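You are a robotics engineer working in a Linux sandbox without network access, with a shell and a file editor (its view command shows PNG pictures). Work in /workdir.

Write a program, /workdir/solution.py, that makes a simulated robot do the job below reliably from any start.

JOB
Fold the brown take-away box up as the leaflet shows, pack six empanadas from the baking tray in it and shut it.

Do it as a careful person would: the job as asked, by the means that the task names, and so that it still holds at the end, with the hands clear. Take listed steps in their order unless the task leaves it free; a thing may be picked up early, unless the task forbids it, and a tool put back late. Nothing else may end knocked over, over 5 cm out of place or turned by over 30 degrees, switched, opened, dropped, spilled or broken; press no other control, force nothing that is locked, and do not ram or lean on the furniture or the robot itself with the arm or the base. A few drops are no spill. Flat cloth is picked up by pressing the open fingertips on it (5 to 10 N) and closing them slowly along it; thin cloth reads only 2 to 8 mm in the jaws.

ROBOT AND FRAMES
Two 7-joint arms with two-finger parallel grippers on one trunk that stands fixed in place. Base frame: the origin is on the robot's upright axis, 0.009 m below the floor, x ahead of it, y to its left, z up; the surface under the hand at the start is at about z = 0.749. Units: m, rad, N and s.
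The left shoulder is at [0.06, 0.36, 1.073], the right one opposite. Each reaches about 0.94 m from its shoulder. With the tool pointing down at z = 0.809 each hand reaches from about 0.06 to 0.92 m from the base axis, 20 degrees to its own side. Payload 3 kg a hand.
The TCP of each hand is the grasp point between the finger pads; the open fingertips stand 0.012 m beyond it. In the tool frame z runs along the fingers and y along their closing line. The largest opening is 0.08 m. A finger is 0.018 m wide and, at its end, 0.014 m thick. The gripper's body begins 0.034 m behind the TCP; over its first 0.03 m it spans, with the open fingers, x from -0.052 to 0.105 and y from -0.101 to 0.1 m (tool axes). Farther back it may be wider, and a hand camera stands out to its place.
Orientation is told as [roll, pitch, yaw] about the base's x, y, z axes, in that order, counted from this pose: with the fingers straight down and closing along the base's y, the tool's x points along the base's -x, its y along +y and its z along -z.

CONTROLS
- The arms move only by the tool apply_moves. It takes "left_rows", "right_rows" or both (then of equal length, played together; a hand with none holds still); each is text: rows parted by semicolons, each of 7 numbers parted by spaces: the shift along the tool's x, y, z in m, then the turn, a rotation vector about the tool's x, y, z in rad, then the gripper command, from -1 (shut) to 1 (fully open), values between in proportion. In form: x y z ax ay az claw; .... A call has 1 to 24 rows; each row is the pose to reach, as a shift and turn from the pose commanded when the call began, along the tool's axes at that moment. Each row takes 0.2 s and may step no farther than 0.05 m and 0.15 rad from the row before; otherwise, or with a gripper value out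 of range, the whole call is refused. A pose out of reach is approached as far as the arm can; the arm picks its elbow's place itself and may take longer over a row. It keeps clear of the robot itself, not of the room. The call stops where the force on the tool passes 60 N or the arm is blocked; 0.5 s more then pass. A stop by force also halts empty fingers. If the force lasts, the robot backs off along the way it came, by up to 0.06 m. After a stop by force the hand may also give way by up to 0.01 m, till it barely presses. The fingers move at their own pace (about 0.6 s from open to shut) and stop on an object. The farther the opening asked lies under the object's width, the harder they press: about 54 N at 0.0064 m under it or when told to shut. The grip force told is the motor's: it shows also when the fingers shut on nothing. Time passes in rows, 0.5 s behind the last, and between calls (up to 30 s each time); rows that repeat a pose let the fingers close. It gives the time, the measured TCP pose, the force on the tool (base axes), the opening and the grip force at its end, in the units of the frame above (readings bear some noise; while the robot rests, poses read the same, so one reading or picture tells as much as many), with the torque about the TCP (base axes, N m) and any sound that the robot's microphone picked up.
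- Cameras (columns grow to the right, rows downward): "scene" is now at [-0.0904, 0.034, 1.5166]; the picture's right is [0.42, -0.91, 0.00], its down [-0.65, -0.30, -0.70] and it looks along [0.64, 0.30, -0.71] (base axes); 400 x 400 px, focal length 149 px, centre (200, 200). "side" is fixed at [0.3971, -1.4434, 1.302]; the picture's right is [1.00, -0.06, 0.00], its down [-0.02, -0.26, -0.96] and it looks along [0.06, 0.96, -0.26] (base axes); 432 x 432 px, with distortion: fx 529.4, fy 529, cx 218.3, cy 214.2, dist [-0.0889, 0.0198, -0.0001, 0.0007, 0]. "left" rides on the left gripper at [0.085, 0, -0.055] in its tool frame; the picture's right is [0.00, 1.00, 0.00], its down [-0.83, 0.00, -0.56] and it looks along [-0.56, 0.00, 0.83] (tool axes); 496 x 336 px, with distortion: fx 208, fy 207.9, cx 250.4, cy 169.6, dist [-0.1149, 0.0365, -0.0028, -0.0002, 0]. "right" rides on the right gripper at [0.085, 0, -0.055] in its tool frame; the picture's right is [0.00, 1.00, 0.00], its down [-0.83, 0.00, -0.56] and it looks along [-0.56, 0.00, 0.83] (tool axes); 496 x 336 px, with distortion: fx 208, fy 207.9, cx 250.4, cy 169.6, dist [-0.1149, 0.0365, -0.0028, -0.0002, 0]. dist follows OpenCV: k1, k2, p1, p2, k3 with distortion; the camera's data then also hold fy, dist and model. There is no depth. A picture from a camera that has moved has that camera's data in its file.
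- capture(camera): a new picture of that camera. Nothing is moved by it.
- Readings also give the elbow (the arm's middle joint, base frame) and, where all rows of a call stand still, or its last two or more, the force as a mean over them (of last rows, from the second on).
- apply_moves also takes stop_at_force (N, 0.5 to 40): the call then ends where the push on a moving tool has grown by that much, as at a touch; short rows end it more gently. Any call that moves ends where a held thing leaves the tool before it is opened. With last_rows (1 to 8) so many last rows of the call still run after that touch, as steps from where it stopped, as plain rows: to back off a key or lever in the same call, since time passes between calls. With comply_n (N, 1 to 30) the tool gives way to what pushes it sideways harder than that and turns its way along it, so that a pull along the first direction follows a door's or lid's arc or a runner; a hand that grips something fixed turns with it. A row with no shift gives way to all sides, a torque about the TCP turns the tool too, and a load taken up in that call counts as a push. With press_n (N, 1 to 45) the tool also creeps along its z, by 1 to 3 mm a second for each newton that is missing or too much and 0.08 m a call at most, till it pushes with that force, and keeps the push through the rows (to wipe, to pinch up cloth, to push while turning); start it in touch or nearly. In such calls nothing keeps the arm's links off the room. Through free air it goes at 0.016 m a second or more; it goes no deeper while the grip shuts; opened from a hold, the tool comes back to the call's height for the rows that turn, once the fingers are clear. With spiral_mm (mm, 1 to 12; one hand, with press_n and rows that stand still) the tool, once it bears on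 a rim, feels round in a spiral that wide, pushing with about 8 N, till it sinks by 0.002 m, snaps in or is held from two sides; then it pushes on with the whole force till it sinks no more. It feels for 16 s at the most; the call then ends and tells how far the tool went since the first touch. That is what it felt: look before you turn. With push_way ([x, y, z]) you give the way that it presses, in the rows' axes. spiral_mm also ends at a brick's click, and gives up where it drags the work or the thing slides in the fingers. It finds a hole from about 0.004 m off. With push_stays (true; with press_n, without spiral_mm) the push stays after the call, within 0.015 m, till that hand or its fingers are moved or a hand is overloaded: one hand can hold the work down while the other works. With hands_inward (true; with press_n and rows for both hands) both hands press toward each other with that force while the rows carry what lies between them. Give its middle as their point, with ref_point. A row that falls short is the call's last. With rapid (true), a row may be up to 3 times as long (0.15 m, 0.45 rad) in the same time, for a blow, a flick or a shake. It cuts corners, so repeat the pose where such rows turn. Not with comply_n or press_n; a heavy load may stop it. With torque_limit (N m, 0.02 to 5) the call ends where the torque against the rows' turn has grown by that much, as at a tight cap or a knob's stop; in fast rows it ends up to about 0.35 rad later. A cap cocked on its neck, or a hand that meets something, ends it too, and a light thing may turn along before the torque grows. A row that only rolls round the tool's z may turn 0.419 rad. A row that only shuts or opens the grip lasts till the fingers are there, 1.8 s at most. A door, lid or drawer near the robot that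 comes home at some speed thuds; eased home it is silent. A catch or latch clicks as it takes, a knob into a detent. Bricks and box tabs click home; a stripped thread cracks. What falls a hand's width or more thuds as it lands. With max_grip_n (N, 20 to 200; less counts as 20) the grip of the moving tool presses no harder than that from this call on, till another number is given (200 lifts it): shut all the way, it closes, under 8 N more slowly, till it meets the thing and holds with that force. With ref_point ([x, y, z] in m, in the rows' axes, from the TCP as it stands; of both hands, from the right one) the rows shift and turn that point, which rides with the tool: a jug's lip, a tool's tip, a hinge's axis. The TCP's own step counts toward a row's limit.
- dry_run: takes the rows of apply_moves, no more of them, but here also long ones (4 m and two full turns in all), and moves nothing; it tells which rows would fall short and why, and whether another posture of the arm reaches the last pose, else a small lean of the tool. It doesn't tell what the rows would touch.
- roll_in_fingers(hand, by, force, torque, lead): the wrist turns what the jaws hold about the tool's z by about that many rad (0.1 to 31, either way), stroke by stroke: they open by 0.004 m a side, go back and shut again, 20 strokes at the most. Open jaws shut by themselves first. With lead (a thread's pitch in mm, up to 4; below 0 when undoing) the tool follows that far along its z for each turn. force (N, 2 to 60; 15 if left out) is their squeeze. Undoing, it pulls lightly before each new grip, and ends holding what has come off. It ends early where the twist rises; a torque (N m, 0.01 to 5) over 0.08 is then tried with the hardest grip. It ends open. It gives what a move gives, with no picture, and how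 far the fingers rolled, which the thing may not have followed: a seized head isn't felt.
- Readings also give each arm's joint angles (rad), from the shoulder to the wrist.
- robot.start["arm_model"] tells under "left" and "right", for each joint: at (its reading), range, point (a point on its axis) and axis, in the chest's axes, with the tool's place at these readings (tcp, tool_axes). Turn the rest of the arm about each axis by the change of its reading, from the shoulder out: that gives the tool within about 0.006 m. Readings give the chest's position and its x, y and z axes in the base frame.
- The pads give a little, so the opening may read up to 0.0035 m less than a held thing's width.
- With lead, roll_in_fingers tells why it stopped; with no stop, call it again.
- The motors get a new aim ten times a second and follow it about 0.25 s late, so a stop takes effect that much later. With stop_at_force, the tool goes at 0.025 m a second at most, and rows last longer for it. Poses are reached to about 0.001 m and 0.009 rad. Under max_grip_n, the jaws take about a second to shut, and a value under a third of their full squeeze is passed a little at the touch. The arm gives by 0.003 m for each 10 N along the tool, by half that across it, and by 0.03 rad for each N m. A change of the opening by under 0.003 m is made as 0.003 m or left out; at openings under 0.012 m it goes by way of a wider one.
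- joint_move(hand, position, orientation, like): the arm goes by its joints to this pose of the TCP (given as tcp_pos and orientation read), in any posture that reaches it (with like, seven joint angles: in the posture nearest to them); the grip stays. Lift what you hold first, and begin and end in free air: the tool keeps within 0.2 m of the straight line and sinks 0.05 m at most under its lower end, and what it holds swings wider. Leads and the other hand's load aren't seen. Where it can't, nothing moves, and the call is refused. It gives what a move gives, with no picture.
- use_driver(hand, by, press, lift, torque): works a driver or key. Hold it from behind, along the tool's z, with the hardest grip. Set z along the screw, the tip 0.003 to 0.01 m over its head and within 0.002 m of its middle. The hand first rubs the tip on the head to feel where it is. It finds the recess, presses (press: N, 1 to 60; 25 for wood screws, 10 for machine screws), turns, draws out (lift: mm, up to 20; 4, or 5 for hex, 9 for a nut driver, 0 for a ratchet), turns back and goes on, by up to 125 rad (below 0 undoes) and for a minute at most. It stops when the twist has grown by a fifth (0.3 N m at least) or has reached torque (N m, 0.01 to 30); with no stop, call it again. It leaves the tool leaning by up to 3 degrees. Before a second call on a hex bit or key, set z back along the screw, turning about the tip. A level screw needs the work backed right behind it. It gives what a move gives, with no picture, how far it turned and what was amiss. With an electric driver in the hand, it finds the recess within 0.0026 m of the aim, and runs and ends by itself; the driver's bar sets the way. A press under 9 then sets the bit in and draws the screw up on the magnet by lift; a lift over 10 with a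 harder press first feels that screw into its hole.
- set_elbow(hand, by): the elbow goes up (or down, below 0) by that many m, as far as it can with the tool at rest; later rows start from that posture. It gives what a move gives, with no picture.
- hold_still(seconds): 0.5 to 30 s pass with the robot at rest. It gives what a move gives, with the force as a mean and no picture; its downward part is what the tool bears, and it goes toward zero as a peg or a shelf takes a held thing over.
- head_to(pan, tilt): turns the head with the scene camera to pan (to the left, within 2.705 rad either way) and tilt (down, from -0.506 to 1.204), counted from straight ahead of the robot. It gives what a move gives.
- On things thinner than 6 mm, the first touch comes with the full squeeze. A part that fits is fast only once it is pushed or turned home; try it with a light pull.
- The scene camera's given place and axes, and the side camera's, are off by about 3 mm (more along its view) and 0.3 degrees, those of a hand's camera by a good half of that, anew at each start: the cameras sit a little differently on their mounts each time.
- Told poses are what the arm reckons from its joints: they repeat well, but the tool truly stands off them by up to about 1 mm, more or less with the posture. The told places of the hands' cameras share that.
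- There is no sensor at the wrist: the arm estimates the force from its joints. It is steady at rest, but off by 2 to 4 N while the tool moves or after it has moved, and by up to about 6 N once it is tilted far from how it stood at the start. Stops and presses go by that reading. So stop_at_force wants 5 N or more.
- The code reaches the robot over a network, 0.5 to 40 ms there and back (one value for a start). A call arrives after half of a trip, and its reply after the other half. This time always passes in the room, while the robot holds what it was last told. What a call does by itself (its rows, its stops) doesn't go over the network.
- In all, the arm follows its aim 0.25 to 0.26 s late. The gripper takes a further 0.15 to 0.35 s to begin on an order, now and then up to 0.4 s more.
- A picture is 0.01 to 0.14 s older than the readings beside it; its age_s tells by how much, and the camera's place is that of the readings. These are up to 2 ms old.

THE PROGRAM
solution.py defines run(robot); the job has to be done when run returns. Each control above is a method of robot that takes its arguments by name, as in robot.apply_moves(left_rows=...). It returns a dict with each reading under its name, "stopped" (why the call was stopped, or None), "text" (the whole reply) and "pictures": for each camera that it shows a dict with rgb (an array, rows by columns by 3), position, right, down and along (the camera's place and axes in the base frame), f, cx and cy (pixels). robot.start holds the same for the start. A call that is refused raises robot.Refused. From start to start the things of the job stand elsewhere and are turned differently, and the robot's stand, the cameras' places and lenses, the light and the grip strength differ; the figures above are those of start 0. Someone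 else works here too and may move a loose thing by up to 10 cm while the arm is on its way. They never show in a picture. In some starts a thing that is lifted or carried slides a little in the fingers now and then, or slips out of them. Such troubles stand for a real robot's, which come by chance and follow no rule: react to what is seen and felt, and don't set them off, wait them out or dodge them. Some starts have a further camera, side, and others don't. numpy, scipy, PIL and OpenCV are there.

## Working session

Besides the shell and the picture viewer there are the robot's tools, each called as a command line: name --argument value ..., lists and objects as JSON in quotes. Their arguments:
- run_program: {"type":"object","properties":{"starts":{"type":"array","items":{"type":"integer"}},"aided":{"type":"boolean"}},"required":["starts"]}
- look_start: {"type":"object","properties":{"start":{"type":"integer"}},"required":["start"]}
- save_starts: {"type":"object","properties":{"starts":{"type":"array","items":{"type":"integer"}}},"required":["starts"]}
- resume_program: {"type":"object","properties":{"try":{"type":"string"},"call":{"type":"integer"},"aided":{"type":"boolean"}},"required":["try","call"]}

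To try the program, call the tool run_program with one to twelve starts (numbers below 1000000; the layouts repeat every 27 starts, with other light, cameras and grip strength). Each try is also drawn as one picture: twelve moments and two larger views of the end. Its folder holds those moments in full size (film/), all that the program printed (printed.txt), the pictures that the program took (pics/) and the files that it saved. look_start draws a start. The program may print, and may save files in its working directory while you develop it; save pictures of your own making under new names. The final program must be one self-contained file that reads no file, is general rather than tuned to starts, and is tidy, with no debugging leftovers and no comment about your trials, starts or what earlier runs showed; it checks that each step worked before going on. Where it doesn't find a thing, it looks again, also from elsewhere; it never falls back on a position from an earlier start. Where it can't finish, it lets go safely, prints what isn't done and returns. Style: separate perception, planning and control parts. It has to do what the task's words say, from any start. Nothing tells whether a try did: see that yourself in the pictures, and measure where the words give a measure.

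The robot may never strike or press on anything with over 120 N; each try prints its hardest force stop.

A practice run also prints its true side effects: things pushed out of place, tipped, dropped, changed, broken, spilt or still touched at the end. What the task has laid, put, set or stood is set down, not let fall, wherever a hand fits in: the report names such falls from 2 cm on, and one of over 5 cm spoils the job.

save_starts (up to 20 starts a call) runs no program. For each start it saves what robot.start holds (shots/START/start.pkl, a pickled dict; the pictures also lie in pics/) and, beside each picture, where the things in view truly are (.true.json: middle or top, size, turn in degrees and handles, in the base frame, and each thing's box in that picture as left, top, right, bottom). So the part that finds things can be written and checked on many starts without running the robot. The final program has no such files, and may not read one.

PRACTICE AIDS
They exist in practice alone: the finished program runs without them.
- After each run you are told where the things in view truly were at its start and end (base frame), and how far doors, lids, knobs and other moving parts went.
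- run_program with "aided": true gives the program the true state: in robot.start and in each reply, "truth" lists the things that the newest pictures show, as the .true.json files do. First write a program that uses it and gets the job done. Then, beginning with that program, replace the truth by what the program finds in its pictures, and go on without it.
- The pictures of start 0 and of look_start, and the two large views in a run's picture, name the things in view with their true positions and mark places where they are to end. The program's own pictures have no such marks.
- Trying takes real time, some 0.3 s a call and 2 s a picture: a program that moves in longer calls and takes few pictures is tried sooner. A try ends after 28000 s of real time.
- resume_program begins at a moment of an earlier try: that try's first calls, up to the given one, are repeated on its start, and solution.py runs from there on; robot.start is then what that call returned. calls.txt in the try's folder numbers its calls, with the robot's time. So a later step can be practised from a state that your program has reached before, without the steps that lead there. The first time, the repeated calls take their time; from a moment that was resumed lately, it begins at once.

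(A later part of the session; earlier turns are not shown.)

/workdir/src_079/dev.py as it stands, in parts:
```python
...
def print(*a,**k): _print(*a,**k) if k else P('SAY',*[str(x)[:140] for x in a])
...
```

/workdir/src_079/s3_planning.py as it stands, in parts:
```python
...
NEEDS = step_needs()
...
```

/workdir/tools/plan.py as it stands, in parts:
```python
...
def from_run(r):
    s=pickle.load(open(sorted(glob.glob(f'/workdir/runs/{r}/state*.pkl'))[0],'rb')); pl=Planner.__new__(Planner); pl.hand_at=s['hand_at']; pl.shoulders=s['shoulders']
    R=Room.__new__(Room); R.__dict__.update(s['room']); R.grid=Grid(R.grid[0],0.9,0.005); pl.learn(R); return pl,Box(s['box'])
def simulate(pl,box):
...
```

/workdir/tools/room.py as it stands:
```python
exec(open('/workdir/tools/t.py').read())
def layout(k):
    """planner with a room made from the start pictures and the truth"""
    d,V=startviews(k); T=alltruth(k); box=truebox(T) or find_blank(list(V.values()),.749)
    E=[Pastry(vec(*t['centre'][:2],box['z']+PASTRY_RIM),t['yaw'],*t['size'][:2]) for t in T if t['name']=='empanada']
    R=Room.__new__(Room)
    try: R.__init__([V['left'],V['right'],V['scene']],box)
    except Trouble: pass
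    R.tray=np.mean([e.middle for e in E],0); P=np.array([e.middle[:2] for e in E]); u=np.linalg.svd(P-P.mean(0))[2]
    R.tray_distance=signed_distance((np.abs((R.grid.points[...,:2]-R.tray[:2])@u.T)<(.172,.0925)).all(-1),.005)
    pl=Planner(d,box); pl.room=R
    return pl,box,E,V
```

```bash
cd /workdir && cat src/s5_fold.py
```

```text
# ======================================================================
# Control: folding
# ======================================================================

GIVE = 2300.0   # newtons with which a hand presses for each metre that its aim lies deeper


def hold_down(bench, sy, working_axes):
    """Brings a hand over one end of the box, and presses the other's open fingertips on the card at the other end."""
    worker, holder = bench.planner.hand_at[sy], bench.planner.hand_at[-sy]
    y, axes = -sy * HOLD_Y, about_z(90 * sy) @ DOWN
    goals = {worker: ((0, -y), working_axes), holder: ((0, y), axes)}
    for hand in sorted(goals, key=lambda hand: hand in bench.resting):
        bench.hover(hand, *goals[hand])
    bench.look([holder])
    bench.go(holder, Pose(vec(0, y, HOVER), axes), fingertips_at((0, y, CARD + 0.007), axes), step=0.03)
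    bench.go(holder, fingertips_at((0, y, CARD - 26 / GIVE), axes), step=0.003)
    return worker, holder


def pinch(bench, hand):
    """Shuts the jaws gently on a piece of card, and checks that it is between them."""
    bench.go(hand, Pose(width=0.0), max_grip_n=20)
    if not 0.001 < bench.arms.pose(hand).width < 0.012:
        raise Trouble('the jaws missed the card')


def slide_box(bench, way):
    """Takes the box by a side that stands up and slides it over the table."""
    planner = bench.planner
    spots = [vec(sx * SIDE_X, 0, 0.036) for sx in (-1, 1) if bench.box['side', sx] > 60]
    hand, spot = max(product(HANDS, spots), key=lambda option: min(
        planner.leeway(option[0], box.to_base(option[1])) for box in (bench.box, *way)))
    axes = bench.upright(hand, spot, 90)
    bench.rest(OTHER[hand])
    bench.hover(hand, spot, axes)
    bench.look([hand])
    bench.go(hand, Pose(vec(*spot[:2], HOVER), axes, 0.05), fingertips_at(spot, axes), step=0.03)
    pinch(bench, hand)
    bench.arms.move(hand, [fingertips_at(box.to_base(spot), box.axes @ axes) for box in way], 0.008, 0.03)
    bench.box = bench.box.changed({name: way[-1][name] for name in POSE_SPREADS})
    bench.go(hand, Pose(width=OPEN))
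    bench.hover(hand, spot, axes)
    bench.look([hand])


def make_room(bench):
    """Slides the box where the next step needs it, if there is a side to take it by; tells whether it did."""
    box = bench.box
    side_is_free = max(box['side', sx] for sx in (-1, 1)) > 60 and box['back'] + box['lid'] < 75
    way = side_is_free and bench.planner.way_to_work(box, bench.steps_left)
    if way:
        slide_box(bench, way)
    return bool(way)


class Crease:
    """Folds a flap up between the jaws of one hand.

    The inner finger stands on the card beside the crease and the hand rocks about it,
    while the outer finger lifts the flap's edge and then pushes the flap over.
    """

    def __init__(self, bench, name, length):
        self.bench, self.arms, self.name, self.length = bench, bench.arms, name, length
        self.hinge = vec(*PANELS[name].hinge, CARD)
        self.outward = vec(*PANELS[name].outward, 0)
        self.hand = bench.planner.nearer_hand(bench.box.to_base(self.hinge))
        self.upright = bench.upright(self.hand, self.hinge, heading(self.outward) + 90)
        self.inner = np.sign(self.upright[:, 1] @ -self.outward)
        self.pivot = self.tilt = 0.0
        self.width = OPEN
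        self.sink = np.zeros(3)     # how far the aim lies beyond the card
        # A flat edge soon creeps off the pad's very end, but the inner wall's double crease has to be bent farther.
        self.first_tilt = 29 if name == 'top' else 370 * length

    def pose(self, lift=None):
        axes = turn(np.cross(self.outward, (0, 0, 1)), self.tilt) @ self.upright
        corner = self.hinge - self.outward * self.pivot + (self.sink if lift is None else (0, 0, lift))
        return Pose(corner - axes @ vec(0, self.inner * (self.width / 2 + FINGER), TIP), axes, self.width)

    def measured_tilt(self):
        return np.degrees(np.arcsin(-self.inner * self.arms.pose(self.hand).axes[2, 1]))

    def keep_pressing(self, force):
        """Corrects the aim so that the hand presses straight down with this force."""
        excess = self.bench.excess(self.hand, force)
        excess[:2] -= np.clip(excess[:2], -3, 3)
        self.sink += np.clip(0.0002 * excess, -0.002, 0.0015)

    def angle(self):
        """Looks from both sides at how far the flap stands up."""
        bench = self.bench
        bench.rest(OTHER[self.hand])
        bench.hover(self.hand, self.hinge - 0.08 * self.outward, self.upright)
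        inside = bench.eyes.view(self.hand)
        bench.hover(self.hand, self.hinge + 0.01 * self.outward, self.upright)
        bench.look([self.hand], {self.name: (0, 110)}, [inside])
        return max(bench.box[self.name], 0.0)

    def stand(self, force):
        self.width, self.sink = OPEN - 0.001, vec(0, 0, -force / GIVE)
        self.bench.go(self.hand, self.pose(HOVER - TIP), self.pose(0.06), self.pose(0.006), step=0.03, max_grip_n=200)
        self.bench.go(self.hand, self.pose(), step=0.003)

    def jog(self, change):
        self.width = min(self.arms.pose(self.hand).width + change, OPEN)
        self.bench.go(self.hand, *[self.pose()] * 3)

    def load(self, force):
        for _ in range(6):
            self.keep_pressing(force)
            self.bench.go(self.hand, self.pose())
            if abs(self.arms.force(self.hand)[2] - force) < 4:
                break

    def leave(self):
        pos, axes, width = self.pose(0.002)
        self.bench.go(self.hand, *[Pose(pos, axes, width)] * 3, *[Pose(pos + (0, 0, 0.002), axes, OPEN)] * 3,
                      Pose(pos + (0, 0, 0.01) + self.outward * 0.01), Pose(pos + (0, 0, 0.08) + self.outward * 0.02))

    def stand_on_both_fingers(self, force):
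        """Rocks the hand till the inner finger bears most of the load with the outer one still on the table."""
        level = self.measured_tilt()
        for lean in (1.5,) + (0.5,) * 7:
            self.tilt += lean
            self.keep_pressing(force)
            self.bench.go(self.hand, self.pose())
            if self.measured_tilt() - level > 0.2:
                break
        self.tilt -= self.measured_tilt() - level + 0.7
        self.bench.go(self.hand, self.pose())

    def meet_edge(self):
        """Shuts the jaws on the edge, firmly enough to drag the outer finger over the table.

        Too hard a squeeze would shoot the blank out from under the inner finger.
        """
        arms, hand = self.arms, self.hand
        for ease in (0.004, 0.005, 0):
            for _ in range(12):
                grip, strain = arms.grip(hand), arms.pose(hand).width - self.width
                if grip > 9.5:
                    break
                self.jog(-np.clip(11.5 * strain / grip, 0.003, 0.0055) if grip > 3 and strain > 0.0018 else -0.003)
            if arms.grip(hand) < 24 or not ease:
                return
            self.jog(ease)

    def lift_edge(self, angle):
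        """Squeezes the flap's edge against the outer pad and rocks the hand, so that the edge comes along."""
        bench, hand, light, firm = self.bench, self.hand, 28.0, 40.0
        height = self.length * sin(angle)
        flat = height < 0.005
        self.pivot = OPEN - 0.005 - self.length * cos(angle) + FINGER
        self.tilt = -2.0 if flat else np.interp(height, (0.012, 0.023), (3.0, 10.0))
        self.stand(0.8 * light)
        self.load(light)
        if flat:
            self.stand_on_both_fingers(light)
        self.meet_edge()
        self.load(firm)
        while self.tilt < (self.first_tilt if flat else 32) and self.arms.grip(hand) > 2:
            for change in (-0.003, -0.004):
                if 2 < self.arms.grip(hand) < (7 if self.tilt < 2 else 10.5):
                    self.jog(change)
            self.tilt += 3 if self.tilt < 9 else 1.5
            self.keep_pressing(firm)
            bench.go(hand, self.pose())
        if self.arms.grip(hand) > 2:
            self.arms.wait(3)
            self.first_tilt = min(self.first_tilt + 4, 32)
        self.leave()

    def push_over(self, angle, farthest, force):
        """Shuts the jaws round the raised flap till it leans in by so much that it springs back upright."""
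        bench, hand, length = self.bench, self.hand, self.length

        def least_tilt(fold):
            """The tilt that takes the load off the outer finger and keeps the flap's edge just above its pad."""
            return np.interp(length * sin(min(fold, 90)), (0.023, 0.026, 0.032, 0.055), (1.5, 2.5, 2.5, 20))

        self.tilt = least_tilt(angle)
        self.pivot = min(0.05 + FINGER, (OPEN - 0.006 + FINGER - length * cos(angle - self.tilt)) / cos(self.tilt))
        self.stand(0.8 * force)
        self.load(force)
        path, width = [], self.width
        for fold in np.arange(angle, farthest + 0.01, 0.5):
            tilt = np.clip(0.6 * (fold - 70), least_tilt(fold), 25)
            on_pad = (self.pivot * sin(tilt) + (PAD if fold - tilt < 90 else 0.001)) / sin(fold - tilt)
            wanted = (self.pivot * cos(tilt) + min(length, on_pad) * cos(fold - tilt)
                      + (on_pad < length) * CARD / 2 / sin(fold - tilt) - FINGER - 0.001)
            while width - wanted > (0.0036 if fold < farthest - 0.5 else 0.0015):
                width -= 0.0036
                path.append((tilt, width, fold))
        for k in range(0, len(path), 3):
            bench.go(hand, *[self.pose() for self.tilt, self.width, _ in path[k:k + 3] for _ in range(2)])
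            self.keep_pressing(force)
        self.arms.wait(5)
        self.sink /= 2
        bench.go(hand, *[self.pose() for self.tilt, self.width, _ in
                         [point for point in reversed(path) if point[2] > 0.68 * (farthest - 13) - 10]])
        self.leave()

    def fold(self, enough, farthest):
        """Works on the flap till it stays up by at least enough."""
        stops = 0
        for _ in range(10):
            angle = self.angle()
            if angle >= enough:
                return
            if stops > 2:
                break
            if make_room(self.bench):
                continue
            try:
                if self.length * sin(angle) < 0.023:
                    self.lift_edge(angle)
                else:
                    self.push_over(angle, farthest, 28.0 - 6 * stops)
                    farthest = min(farthest + 4, 165)
            except Trouble:
                stops += 1
                self.bench.let_go(self.hand)
        raise Trouble('a flap does not stay up')


def fold_ear(bench, hand, sx, sy):
    """Turns an ear in round the end of its side, and squeezes the two together so that it stays."""
    axes = about_z(-90 * sy) @ DOWN

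    def at(outer, beyond, width=0.079, z=0.025):
        """The outer finger so far inside the side's crease, both so far beyond the side's end."""
        return fingertips_at((sx * (SIDE_X - outer - width / 2), sy * (EAR_Y + beyond), z), axes, width)

    astride = at(-0.028, 0.045, z=0.014)
    bench.hover(hand, astride.pos, axes)
    bench.look([hand])
    bench.go(hand, Pose(vec(*astride.pos[:2], HOVER), axes), astride, step=0.03, max_grip_n=200)
    bench.go(hand, at(0, 0.045, z=0.014), at(0.022, 0.035, z=0.016), *[at(0.036, 0.01, z=0.018)] * 6, step=0.006)
    bench.go(hand, at(0.036, 0.062), at(-0.02, 0.062, 0.052), step=0.02)
    bench.go(hand, at(-0.02, 0.012, 0.052), at(-0.02, 0.008, 0.046), at(-0.02, -0.028, 0.046),
             *[at(-0.011, -0.028, 0.034)] * 2, *[at(-0.003, -0.028, 0.0223)] * 22, step=0.006)
    bench.go(hand, *[at(-0.016, -0.028, 0.042)] * 3, at(-0.016, 0.022, 0.042), step=0.006)
    bench.go(hand, at(-0.016, 0.022, 0.042, HOVER - TIP))


def loose_ears(sy):
    return {('ear', sx, sy): (0, 120) for sx in (-1, 1)}


def fold_ears(bench, sy):
    """Folds both ears of one end in while the other hand holds the blank."""
    hand, holder = hold_down(bench, sy, about_z(-90 * sy) @ DOWN)
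    for sx in (-1, 1):
        if bench.box['ear', sx, sy] < 60:
            fold_ear(bench, hand, sx, sy)
            bench.box = bench.box.changed({('ear', sx, sy): 89.0})
    bench.hover(hand, (0, sy * HOLD_Y), about_z(-90 * sy) @ DOWN)
    bench.look([hand], loose_ears(sy))
    bench.let_go(holder)
    if min(bench.box['ear', sx, sy] for sx in (-1, 1)) < 60:
        raise Trouble('an ear does not stay in')


def raise_front_wall(bench, hand, upright):
    """Takes the upturned inner wall and swings the front wall up with it."""
    def at(angle, width, radius=0.055):
        axes = about_x(0.15 * angle) @ upright
        crease = vec(0, FRONT_Y + radius * cos(angle), CARD / 2 + radius * sin(angle))
        return Pose(crease - axes[:, 2] * 0.034, axes, width)

    flat = at(0, 0.07, INNER_Y - FRONT_Y)
    bench.hover(hand, flat.pos, upright)
    bench.look([hand])
    bench.go(hand, Pose(vec(*flat.pos[:2], HOVER), upright), flat, step=0.03)
    pinch(bench, hand)
    bench.go(hand, *[at(angle, 0) for angle in (*range(10, 81, 10), 88)], step=0.008)
    bench.arms.wait(4)
    eased = at(50, 0.04, 0.057)
    bench.go(hand, at(70, 0, 0.057), eased._replace(width=0), step=0.008)
    bench.go(hand, eased)
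    bench.go(hand, Pose(eased.pos - eased.axes[:, 2] * 0.05), step=0.02)


def astride_front_wall(upright, y, z, lean, width):
    """The pose with the tip of the outer pad at y, z and the hand leaning out by lean."""
    axes = about_x(-lean) @ upright
    return Pose(vec(0, y, z) - axes @ vec(0, np.sign(upright[1, 1]) * width / 2, TIP), axes, width)


def roll_inner_wall(bench, hand, upright):
    """The outer finger keeps the front wall up while the inner one rolls the inner wall over the ears."""
    def at(z, lean, width, y=0.108):
        return astride_front_wall(upright, y, z, lean, width)

    bench.go(hand, at(0.135, 0, 0.042, 0.21), at(0.045, 35, 0.042, 0.21), step=0.03, max_grip_n=200)
    bench.go(hand, at(0.045, 35, 0.042), step=0.006)
    stages = ((0.047, 25, 0.032), (0.042, 12, 0.032), (0.035, 4, 0.032), (0.029, 0, 0.028),
              (0.023, 0, 0.024), (0.018, 0, 0.024), (0.013, 0, 0.024))
    for (z, lean, _), stage in zip(stages, stages[1:]):
        for ease in (0.0, 0.004, 0.008):    # easing off frees ears that are caught under the wall
            bench.go(hand, *[at(z + ease, lean, stage[2])] * 5, at(*stage), step=0.002, swing=0.06)
            if bench.arms.force(hand)[2] < 22:
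                break


def latch_inner_wall(bench, hand, upright):
    """Nips the inner wall flat, then presses its top down with the hand's body while the jaws guide the tabs."""
    arms = bench.arms

    def at(top, width, shift=0.0):
        return fingertips_at(vec(0, EAR_Y, top - BODY) + shift, upright, width)

    heard, slack = arms.clicks, 0.0
    for _ in range(12):
        for _ in range(6):
            bench.go(hand, *[at(0.06, 0)] * 16, step=0.003, max_grip_n=200)
            width, squeeze = arms.pose(hand).width, arms.grip(hand)
            bench.go(hand, *[at(0.06, width + 0.004)] * 7)
            if width < 0.0082:
                break
        guide, shift = 0.0081 - 4 * width / max(squeeze, 20) + slack, np.zeros(3)
        bench.go(hand, *[at(0.058, guide)] * 14)
        for force in (16, 25, 33, 40, 45, 48, 49, 50):     # straight down, since a push aside pries the jaws open
            shift += np.clip(bench.excess(hand, force) * (0.45, 0.45, 1) / GIVE, -0.008, 0.004)
            bench.go(hand, *[at(0.058, guide, shift)] * 4, step=0.002)
            if arms.clicks >= heard + 2 and force > 20:
                break
        slack += 0.0004 if arms.grip(hand) > 15 else -0.0005    # tight jaws brake the wall, loose ones miss the slots
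        bench.go(hand, at(0.057, guide), *[at(0.06, 0.012)] * 7, step=0.004)
        if arms.clicks >= heard + 2:
            return
    raise Trouble('the tabs of the front wall did not click home')


def close_front_wall(bench):
    """Rolls the inner wall over the ears and locks its tabs while the other hand holds the blank."""
    upright = bench.upright(bench.planner.hand_at[1], vec(0, FRONT_Y, 0), 0)
    hand, holder = hold_down(bench, 1, upright)
    if bench.box['front'] < 25:
        raise_front_wall(bench, hand, upright)
    bench.box = bench.box.changed({'front': 50.0, 'top': 50.0, 'inner': 55.0})
    roll_inner_wall(bench, hand, upright)
    latch_inner_wall(bench, hand, upright)
    bench.box = bench.box.changed(LOCKED)
    bench.let_go(hand)
    bench.let_go(holder)
    bench.look([hand], {'front': (0, 100)})
    if bench.box['front'] < 75:
        raise Trouble('the front wall does not stay up')
    bench.box = bench.box.changed({**LOCKED, 'locked': tuple(LOCKED)})
    bench.glance(hand)
```

```bash
cd /workdir && cp -r src src_081 && cat > /tmp/a.py <<'E'
exec(open('/workdir/tools/plan.py').read())
runs=['075_start0','081_start1','079_start2','079_start3','079_start4','075_start5','076_start7','081_start8','081_start9','081_start10','081_start11','081_start12','076_start13','075_start17','076_start19','079_start26']
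old=NEEDS['lid']
for r in runs:
    try: pl,box=from_run(r)
    except Exception as e: print(r,e); continue
    NEEDS['lid']=old; a=simulate(pl,box)
    NEEDS['lid']=old._replace(reach=old.reach+[(-0.205,0.085,1)]); b=simulate(pl,box)
    print(r[9:],a); 
    if a!=b: print('   =>',b)
E
time python /tmp/a.py
```

```text
0 (0.62 0.18 -17) ears,1->(0.53 0.04 22 c0)
1 (0.66 0.12 -23) side,1->(0.56 -0.01 18 c0)
2 (0.60 0.10 -16) side,1->(0.57 0.04 -4 c0)
3 (0.49 -0.05 -16) !side,-1:5 side,1->(0.46 0.08 0 c0) wing,-1->(0.45 0.08 6 c0) wing,1->(0.45 0.07 2 c0)
   => (0.49 -0.05 -16) !side,-1:5 side,1->(0.44 0.00 5 c0) wing,-1->(0.44 -0.18 10 c0)
4 (0.54 -0.15 -9)
5 (0.61 0.12 -16) wing,-1->(0.57 0.02 9 c0)
7 (0.65 -0.06 -6) side,1->(0.62 -0.04 -4 c0)
8 (0.60 0.13 21) side,1->(0.53 0.08 11 c0)
9 (0.53 0.08 -24) side,-1->(0.55 -0.02 -6 c0)
10 (0.51 0.18 -5) wing,-1->(0.49 0.12 6 c0)
   => (0.51 0.18 -5) wing,-1->(0.53 0.08 3 c0)
11 (0.63 0.03 10) lid->(0.58 0.01 5 c0)
12 (0.53 -0.43 -44) side,1->(0.47 -0.32 -8 c0) ears,1->(0.48 -0.28 1 c2) ears,-1->(0.51 -0.37 -16 c0) top->(0.47 -0.32 -9 c0)
13 (0.55 -0.05 11) wing,1->(0.54 -0.05 7 c0)
17 (0.50 0.12 -24) wing,-1->(0.52 0.09 -0 c0)
   => (0.50 0.12 -24) wing,-1->(0.54 0.07 -3 c0)
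19 (0.66 -0.09 -28) side,1->(0.59 -0.09 -10 c0)
26 (0.57 0.13 -7) side,1->(0.54 0.07 3 c0)
real	0m11.944s
user	0m12.031s
sys	0m0.066s
```

```bash
cd /workdir && grep -n "latch" runs/081_start1/full.txt | sed -E 's/ +/ /g; s/ J .*//; s/^[0-9]+:#//; s/latch_inn(er_wall)?:?//' | cut -c1-110 | head -80
```

```text
421 1384 l[ 0 106 25] t-0.2 F[-1 4 3] w7.4/0.0 g44 d[2 3 0] y1 inn=124 top=55
422 1386 l[ 0 106 25] t-0.2 F[-1 -3 2] w11.5/11.4 g2 inn=122 top=54
423 1390 l[ 0 106 24] t0.1 F[-1 1 3] w8.4/7.4 g5 top=56
424 1393 l[ 1 106 23] t0.3 F[-4 6 15] w8.4/7.4 g5 inn=122 top=57
425 1393 l[ 1 106 23] t0.3 F[-3 6 23] w8.4/7.4 g5 inn=121 top=58
426 1393 l[ 1 106 22] t0.3 F[-6 6 32] w8.9/7.4 g8 inn=114 top=64
427 1393 l[ 1 105 22] t0.3 F[-2 3 37] w8.9/7.4 g8 inn=110 top=68
428 1393 l[ 1 105 22] t0.4 F[-3 5 44] w9.1/7.4 g9 inn=107 top=71
429 1393 l[ 1 105 22] t0.5 F[-1 4 45] w9.1/7.4 g10 fro=90
430 1393 l[ 1 105 22] t0.5 F[-2 2 49] w9.1/7.4 g9
431 1393 l[ 1 105 22] t0.5 F[-2 2 49] w9.1/7.4 g9
432 1397 l[ 0 104 25] t0.2 F[ 0 -2 0] w12.2/12.0 g1 d[2 3 1] y1 t1 inn=110 top=64
433 1384 l[ 0 104 25] t0.1 F[ 1 1 -1] w7.4/0.0 g48 d[2 2 1] y1 inn=116 lid=1
434 1386 l[ 0 104 26] t0.1 F[ 0 -1 0] w11.8/11.4 g1 top=61
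435 1390 l[ 0 105 23] t0.1 F[-1 1 0] w7.4/7.0 g37 d[2 2 0] y1 inn=119 lid=0
436 1393 l[ 0 104 23] t0.2 F[-4 5 14] w7.4/7.0 g38
437 1393 l[ 0 104 23] t0.3 F[-5 6 25] w7.4/7.0 g37
438 1393 l[ 0 104 23] t0.5 F[-4 3 32] w7.4/7.0 g37
439 1393 l[ 0 104 23] t0.4 F[-3 5 38] w7.4/7.0 g37
440 1393 l[ 0 104 22] t0.6 F[-2 4 43] w7.7/7.0 g38 inn=117 top=62
441 1393 l[ 0 104 22] t0.6 F[-3 4 47] w7.7/7.0 g38 inn=116 top=64
442 1393 l[ 0 104 23] t0.6 F[-1 1 46] w7.7/7.0 g38 inn=115 top=65
443 1393 l[ 0 104 23] t0.6 F[-2 2 51] w7.7/7.0 g37 inn=114 top=66
444 1397 l[ 0 104 25] t0.3 F[ 0 -1 0] w11.8/12.0 g1 d[2 3 1] y1 inn=112 top=62 lid=1
445 1384 l[ 0 105 25] t0.1 F[1 1 0] w7.4/0.0 g48 inn=118 top=62
446 1386 l[ 0 104 25] t0.2 F[ 0 -1 -1] w11.8/11.4 g1 inn=116 top=59 lid=0
447 1390 l[ 0 105 23] t0.1 F[0 1 1] w7.9/7.4 g2 d[2 2 0] y1 fro=90 inn=119 top=60
448 1393 l[ 0 105 23] t0.2 F[-3 5 14] w8.2/7.4 g3 inn=117 top=62
449 1393 l[ 0 105 22] t0.3 F[-3 5 22] w8.4/7.4 g5 inn=112 top=66
450 1393 l[ 0 105 22] t0.3 F[-2 5 31] w8.6/7.4 g6 inn=108 top=70
451 1393 l[ 0 105 22] t0.5 F[-4 6 39] w8.6/7.4 g7
452 1393 l[ 0 105 22] t0.7 F[-3 6 45] w8.9/7.4 g6 fro=90 inn=108
453 1393 l[ 0 105 22] t0.7 F[-3 4 47] w8.9/7.4 g7
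454 1393 l[ 0 105 22] t0.8 F[-1 2 47] w8.6/7.4 g6 top=71
455 1393 l[ 0 105 22] t0.8 F[-1 0 49] w8.6/7.4 g7
456 1397 l[ 0 105 25] t0.1 F[-1 -1 -1] w11.8/12.0 g1 d[2 2 1] y1 t1 inn=111 top=66
457 1384 l[ 0 105 25] t-0.1 F[0 1 0] w7.7/0.0 g48 inn=114 top=66
458 1386 l[ 0 105 25] t-0.1 F[ 0 -1 -1] w11.8/11.7 g1 d[2 2 1] y1 top=61
459 1390 l[ 0 105 23] t-0.1 F[ 1 0 -1] w7.4/6.9 g37 d[2 2 0] y1 inn=118
460 1393 l[ 0 105 23] t0.0 F[-4 6 15] w7.4/6.9 g38
461 1393 l[ 0 105 23] t0.1 F[-6 7 24] w7.4/6.9 g37
462 1393 l[ 0 105 23] t0.2 F[-6 7 32] w7.4/6.9 g37
463 1393 l[ 0 105 23] t0.4 F[-3 4 38] w7.4/6.9 g37
464 1393 l[ 0 105 22] t0.5 F[-4 5 43] w7.7/6.9 g38 inn=117 top=63
465 1393 l[ 0 105 23] t0.5 F[-3 4 49] w7.7/6.9 g38 inn=116 top=64
466 1393 l[ 0 105 22] t0.5 F[ 0 1 47] w7.7/6.9 g38 inn=115 top=65 bac=-1
467 1393 l[ 0 105 22] t0.5 F[-1 2 50] w7.7/6.9 g38 inn=114 top=66
468 1397 l[ 0 105 25] t0.2 F[ 0 -1 0] w11.8/12.0 g1 d[2 3 1] y1 inn=113 top=62
469 1384 l[ 0 105 25] t0.1 F[-1 1 0] w7.7/0.0 g48 d[2 2 1] y1 inn=115 top=65 lid=1 E+-=89
470 1386 l[ 0 104 25] t0.1 F[-1 -1 -1] w11.8/11.7 g1 top=61
471 1390 l[ 0 105 23] t0.1 F[1 1 0] w7.4/7.3 g36 d[2 2 0] y1 inn=118 lid=0
472 1393 l[ 0 105 23] t0.1 F[-3 6 16] w7.4/7.3 g36
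473 1393 l[ 0 105 23] t0.3 F[-2 7 24] w7.4/7.3 g36
474 1393 l[ 0 104 23] t0.4 F[-4 5 32] w7.4/7.3 g36
475 1393 l[ 0 104 23] t0.5 F[-3 7 38] w7.4/7.3 g36
476 1393 l[ 0 104 23] t0.7 F[-2 4 43] w7.7/7.3 g36 inn=117 top=63
477 1393 l[ 0 104 23] t0.7 F[-4 3 46] w7.7/7.3 g36 inn=115 top=65
478 1393 l[ 0 105 23] t0.7 F[-2 4 48] w7.7/7.3 g36 inn=114 top=66
479 1393 l[ 0 105 22] t0.8 F[ 1 1 47] w7.7/7.3 g37 inn=113 top=67
480 1397 l[ 0 104 25] t0.2 F[ 0 -1 0] w11.8/12.0 g1 d[2 2 1] y1 t1 inn=112 top=64 bac=0
481 1384 l[ 0 105 25] t0.0 F[0 2 1] w7.7/0.0 g48 d[2 2 1] y1 inn=115
482 1386 l[ 0 104 26] t0.0 F[ 0 -1 1] w11.8/11.7 g1 d[2 2 1] y1 t1 top=61
483 1390 l[ -1 105 24] t0.0 F[0 2 0] w7.9/7.7 g2 d[2 2 0] y1 inn=118
484 1393 l[ 0 105 23] t0.1 F[-3 6 15] w8.4/7.7 g4 fro=90 inn=116 top=63
485 1393 l[ 0 105 22] t0.2 F[-6 6 23] w8.4/7.7 g6 inn=111 top=68
486 1393 l[ 0 104 22] t0.2 F[-3 3 30] w8.6/7.7 g6 inn=108 top=71
487 1393 l[ 0 104 21] t0.2 F[-5 5 38] w9.1/7.7 g8 inn=100 top=79 bac=-0
488 1393 l[ 0 104 21] t0.4 F[-3 3 41] w8.9/7.7 g7 fro=90 inn=94 top=85 bac=-1 lid=1
488 !  1393 heard: click, click
489 1397 l[ 0 105 25] t-0.1 F[ 1 0 -1] w12.2/12.0 g0 inn=96 top=84 bac=-0 lid=0
```

```bash
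cd /workdir && cat > tools/latch.py <<'E'
import sys,glob,re
for d in sorted(glob.glob('/workdir/runs/'+sys.argv[1])):
    L=[re.sub(' +',' ',l.replace('[','[ ')) for l in open(d+'/full.txt') if 'latch_inn' in l]
    o=[];cur=[]
    for l in L:
        if ' ! ' in l:
            if 'click' in l: cur.append('CLICK'*l.count('click'))
            continue
        m=re.search(r'F\[ (-?\d+) (-?\d+) (-?\d+)\] w([\d.]+)/([\d.]+) g(\d+)',l); fx,fy,fz,w,c,g=map(float,m.groups()); t=re.search(r'top=(\d+)',l)
        if t: top=t[1]
        if c==12.0:
            if cur: o.append(cur); cur=[]
        elif fz>10 and 0<c<10: cur.append((c,int(fy),int(fz),w,int(g),top))
    def s(c):
        k=[x for x in c if isinstance(x,tuple)]; ck=''.join(x for x in c if isinstance(x,str))
        if not k: return ck
        i=next((i for i,x in enumerate(k) if int(x[5])>72),len(k)-1); a=k[max(i-1,0)]; b=k[i]
        return '[c%.1f g%d w%.1f y%d z%d t%s%s]'%(b[0],b[4],a[3],b[1],b[2],k[-1][5],' '+ck[:1]*(len(ck)//5) if ck else '')
    if o: print(d.split('/')[-1],' '.join(map(s,o)))
E
python tools/latch.py '07[5-9]*'; python tools/latch.py '08*'
```

```text
075_start0 [c7.4 g10 w9.1 y18 z50 t71] [c7.0 g31 w8.0 y13 z31 t83 CC]
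075_start17 [c7.0 g6 w7.8 y2 z30 t85 CC]
075_start5 [c7.4 g9 w8.6 y0 z45 t83 CC]
076_start12 [c6.7 g8 w9.1 y9 z48 t71] [c6.0 g11 w7.8 y9 z37 t84 CC]
076_start13 [c7.6 g10 w8.3 y4 z37 t84 CC]
076_start19 [c6.6 g5 w9.2 y3 z49 t71] [c6.1 g8 w7.8 y3 z37 t85 CC]
076_start26 [c6.7 g15 w7.7 y4 z44 t84 CC]
076_start3 [c6.9 g9 w8.7 y10 z50 t70] [c6.0 g11 w8.0 y6 z41 t86 CC]
076_start7 [c7.6 g7 w9.0 y5 z49 t71] [c6.6 g12 w7.9 y3 z37 t84 CC]
079_start1 [c7.2 g28 w7.4 y19 z49 t59] [c7.9 g48 w7.4 y14 z48 t62] [c7.9 g13 w9.6 y15 z52 t71] [c7.8 g9 w9.4 y15 z50 t70] [c7.3 g38 w7.7 y17 z51 t63] [c7.7 g9 w9.4 y14 z51 t70] [c7.2 g35 w7.7 y16 z50 t64] [c7.6 g8 w9.1 y13 z48 t70]
079_start12 [c6.9 g8 w9.1 y10 z49 t71] [c6.0 g10 w7.8 y7 z34 t84 CC]
079_start2 [c7.5 g54 w7.5 y9 z50 t71] [c7.5 g41 w7.8 y9 z42 t82] [c8.3 g4 w8.1 y4 z16 t84 CC]
079_start26 [c6.7 g12 w7.7 y0 z42 t84 CC]
079_start3 [c6.8 g9 w9.1 y8 z49 t70] [c6.0 g11 w7.8 y6 z42 t85 CC]
079_start4 [c7.2 g35 w7.5 y4 z51 t59] [c7.0 g7 w8.1 y3 z36 t84 CC]
081_start1 [c7.4 g9 w9.1 y2 z49 t71] [c7.0 g37 w7.7 y2 z51 t66] [c7.4 g7 w8.6 y0 z49 t71] [c6.9 g38 w7.7 y2 z50 t66] [c7.3 g37 w7.7 y1 z47 t67] [c7.7 g8 w8.6 y5 z38 t85 CC]
081_start10 [c7.7 g10 w8.7 y1 z45 t85 CC]
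081_start11 [c7.0 g42 w7.5 y2 z49 t60] [c7.4 g57 w7.5 y1 z51 t58] [c7.8 g57 w7.5 y0 z49 t67] [c8.4 g9 w8.5 y4 z29 t89 CC]
081_start12 [c6.8 g8 w8.1 y3 z34 t84 CC]
081_start8 [c7.0 g11 w8.4 y3 z38 t85 CC]
081_start9 [c6.6 g12 w7.8 y1 z40 t84 CC]
```

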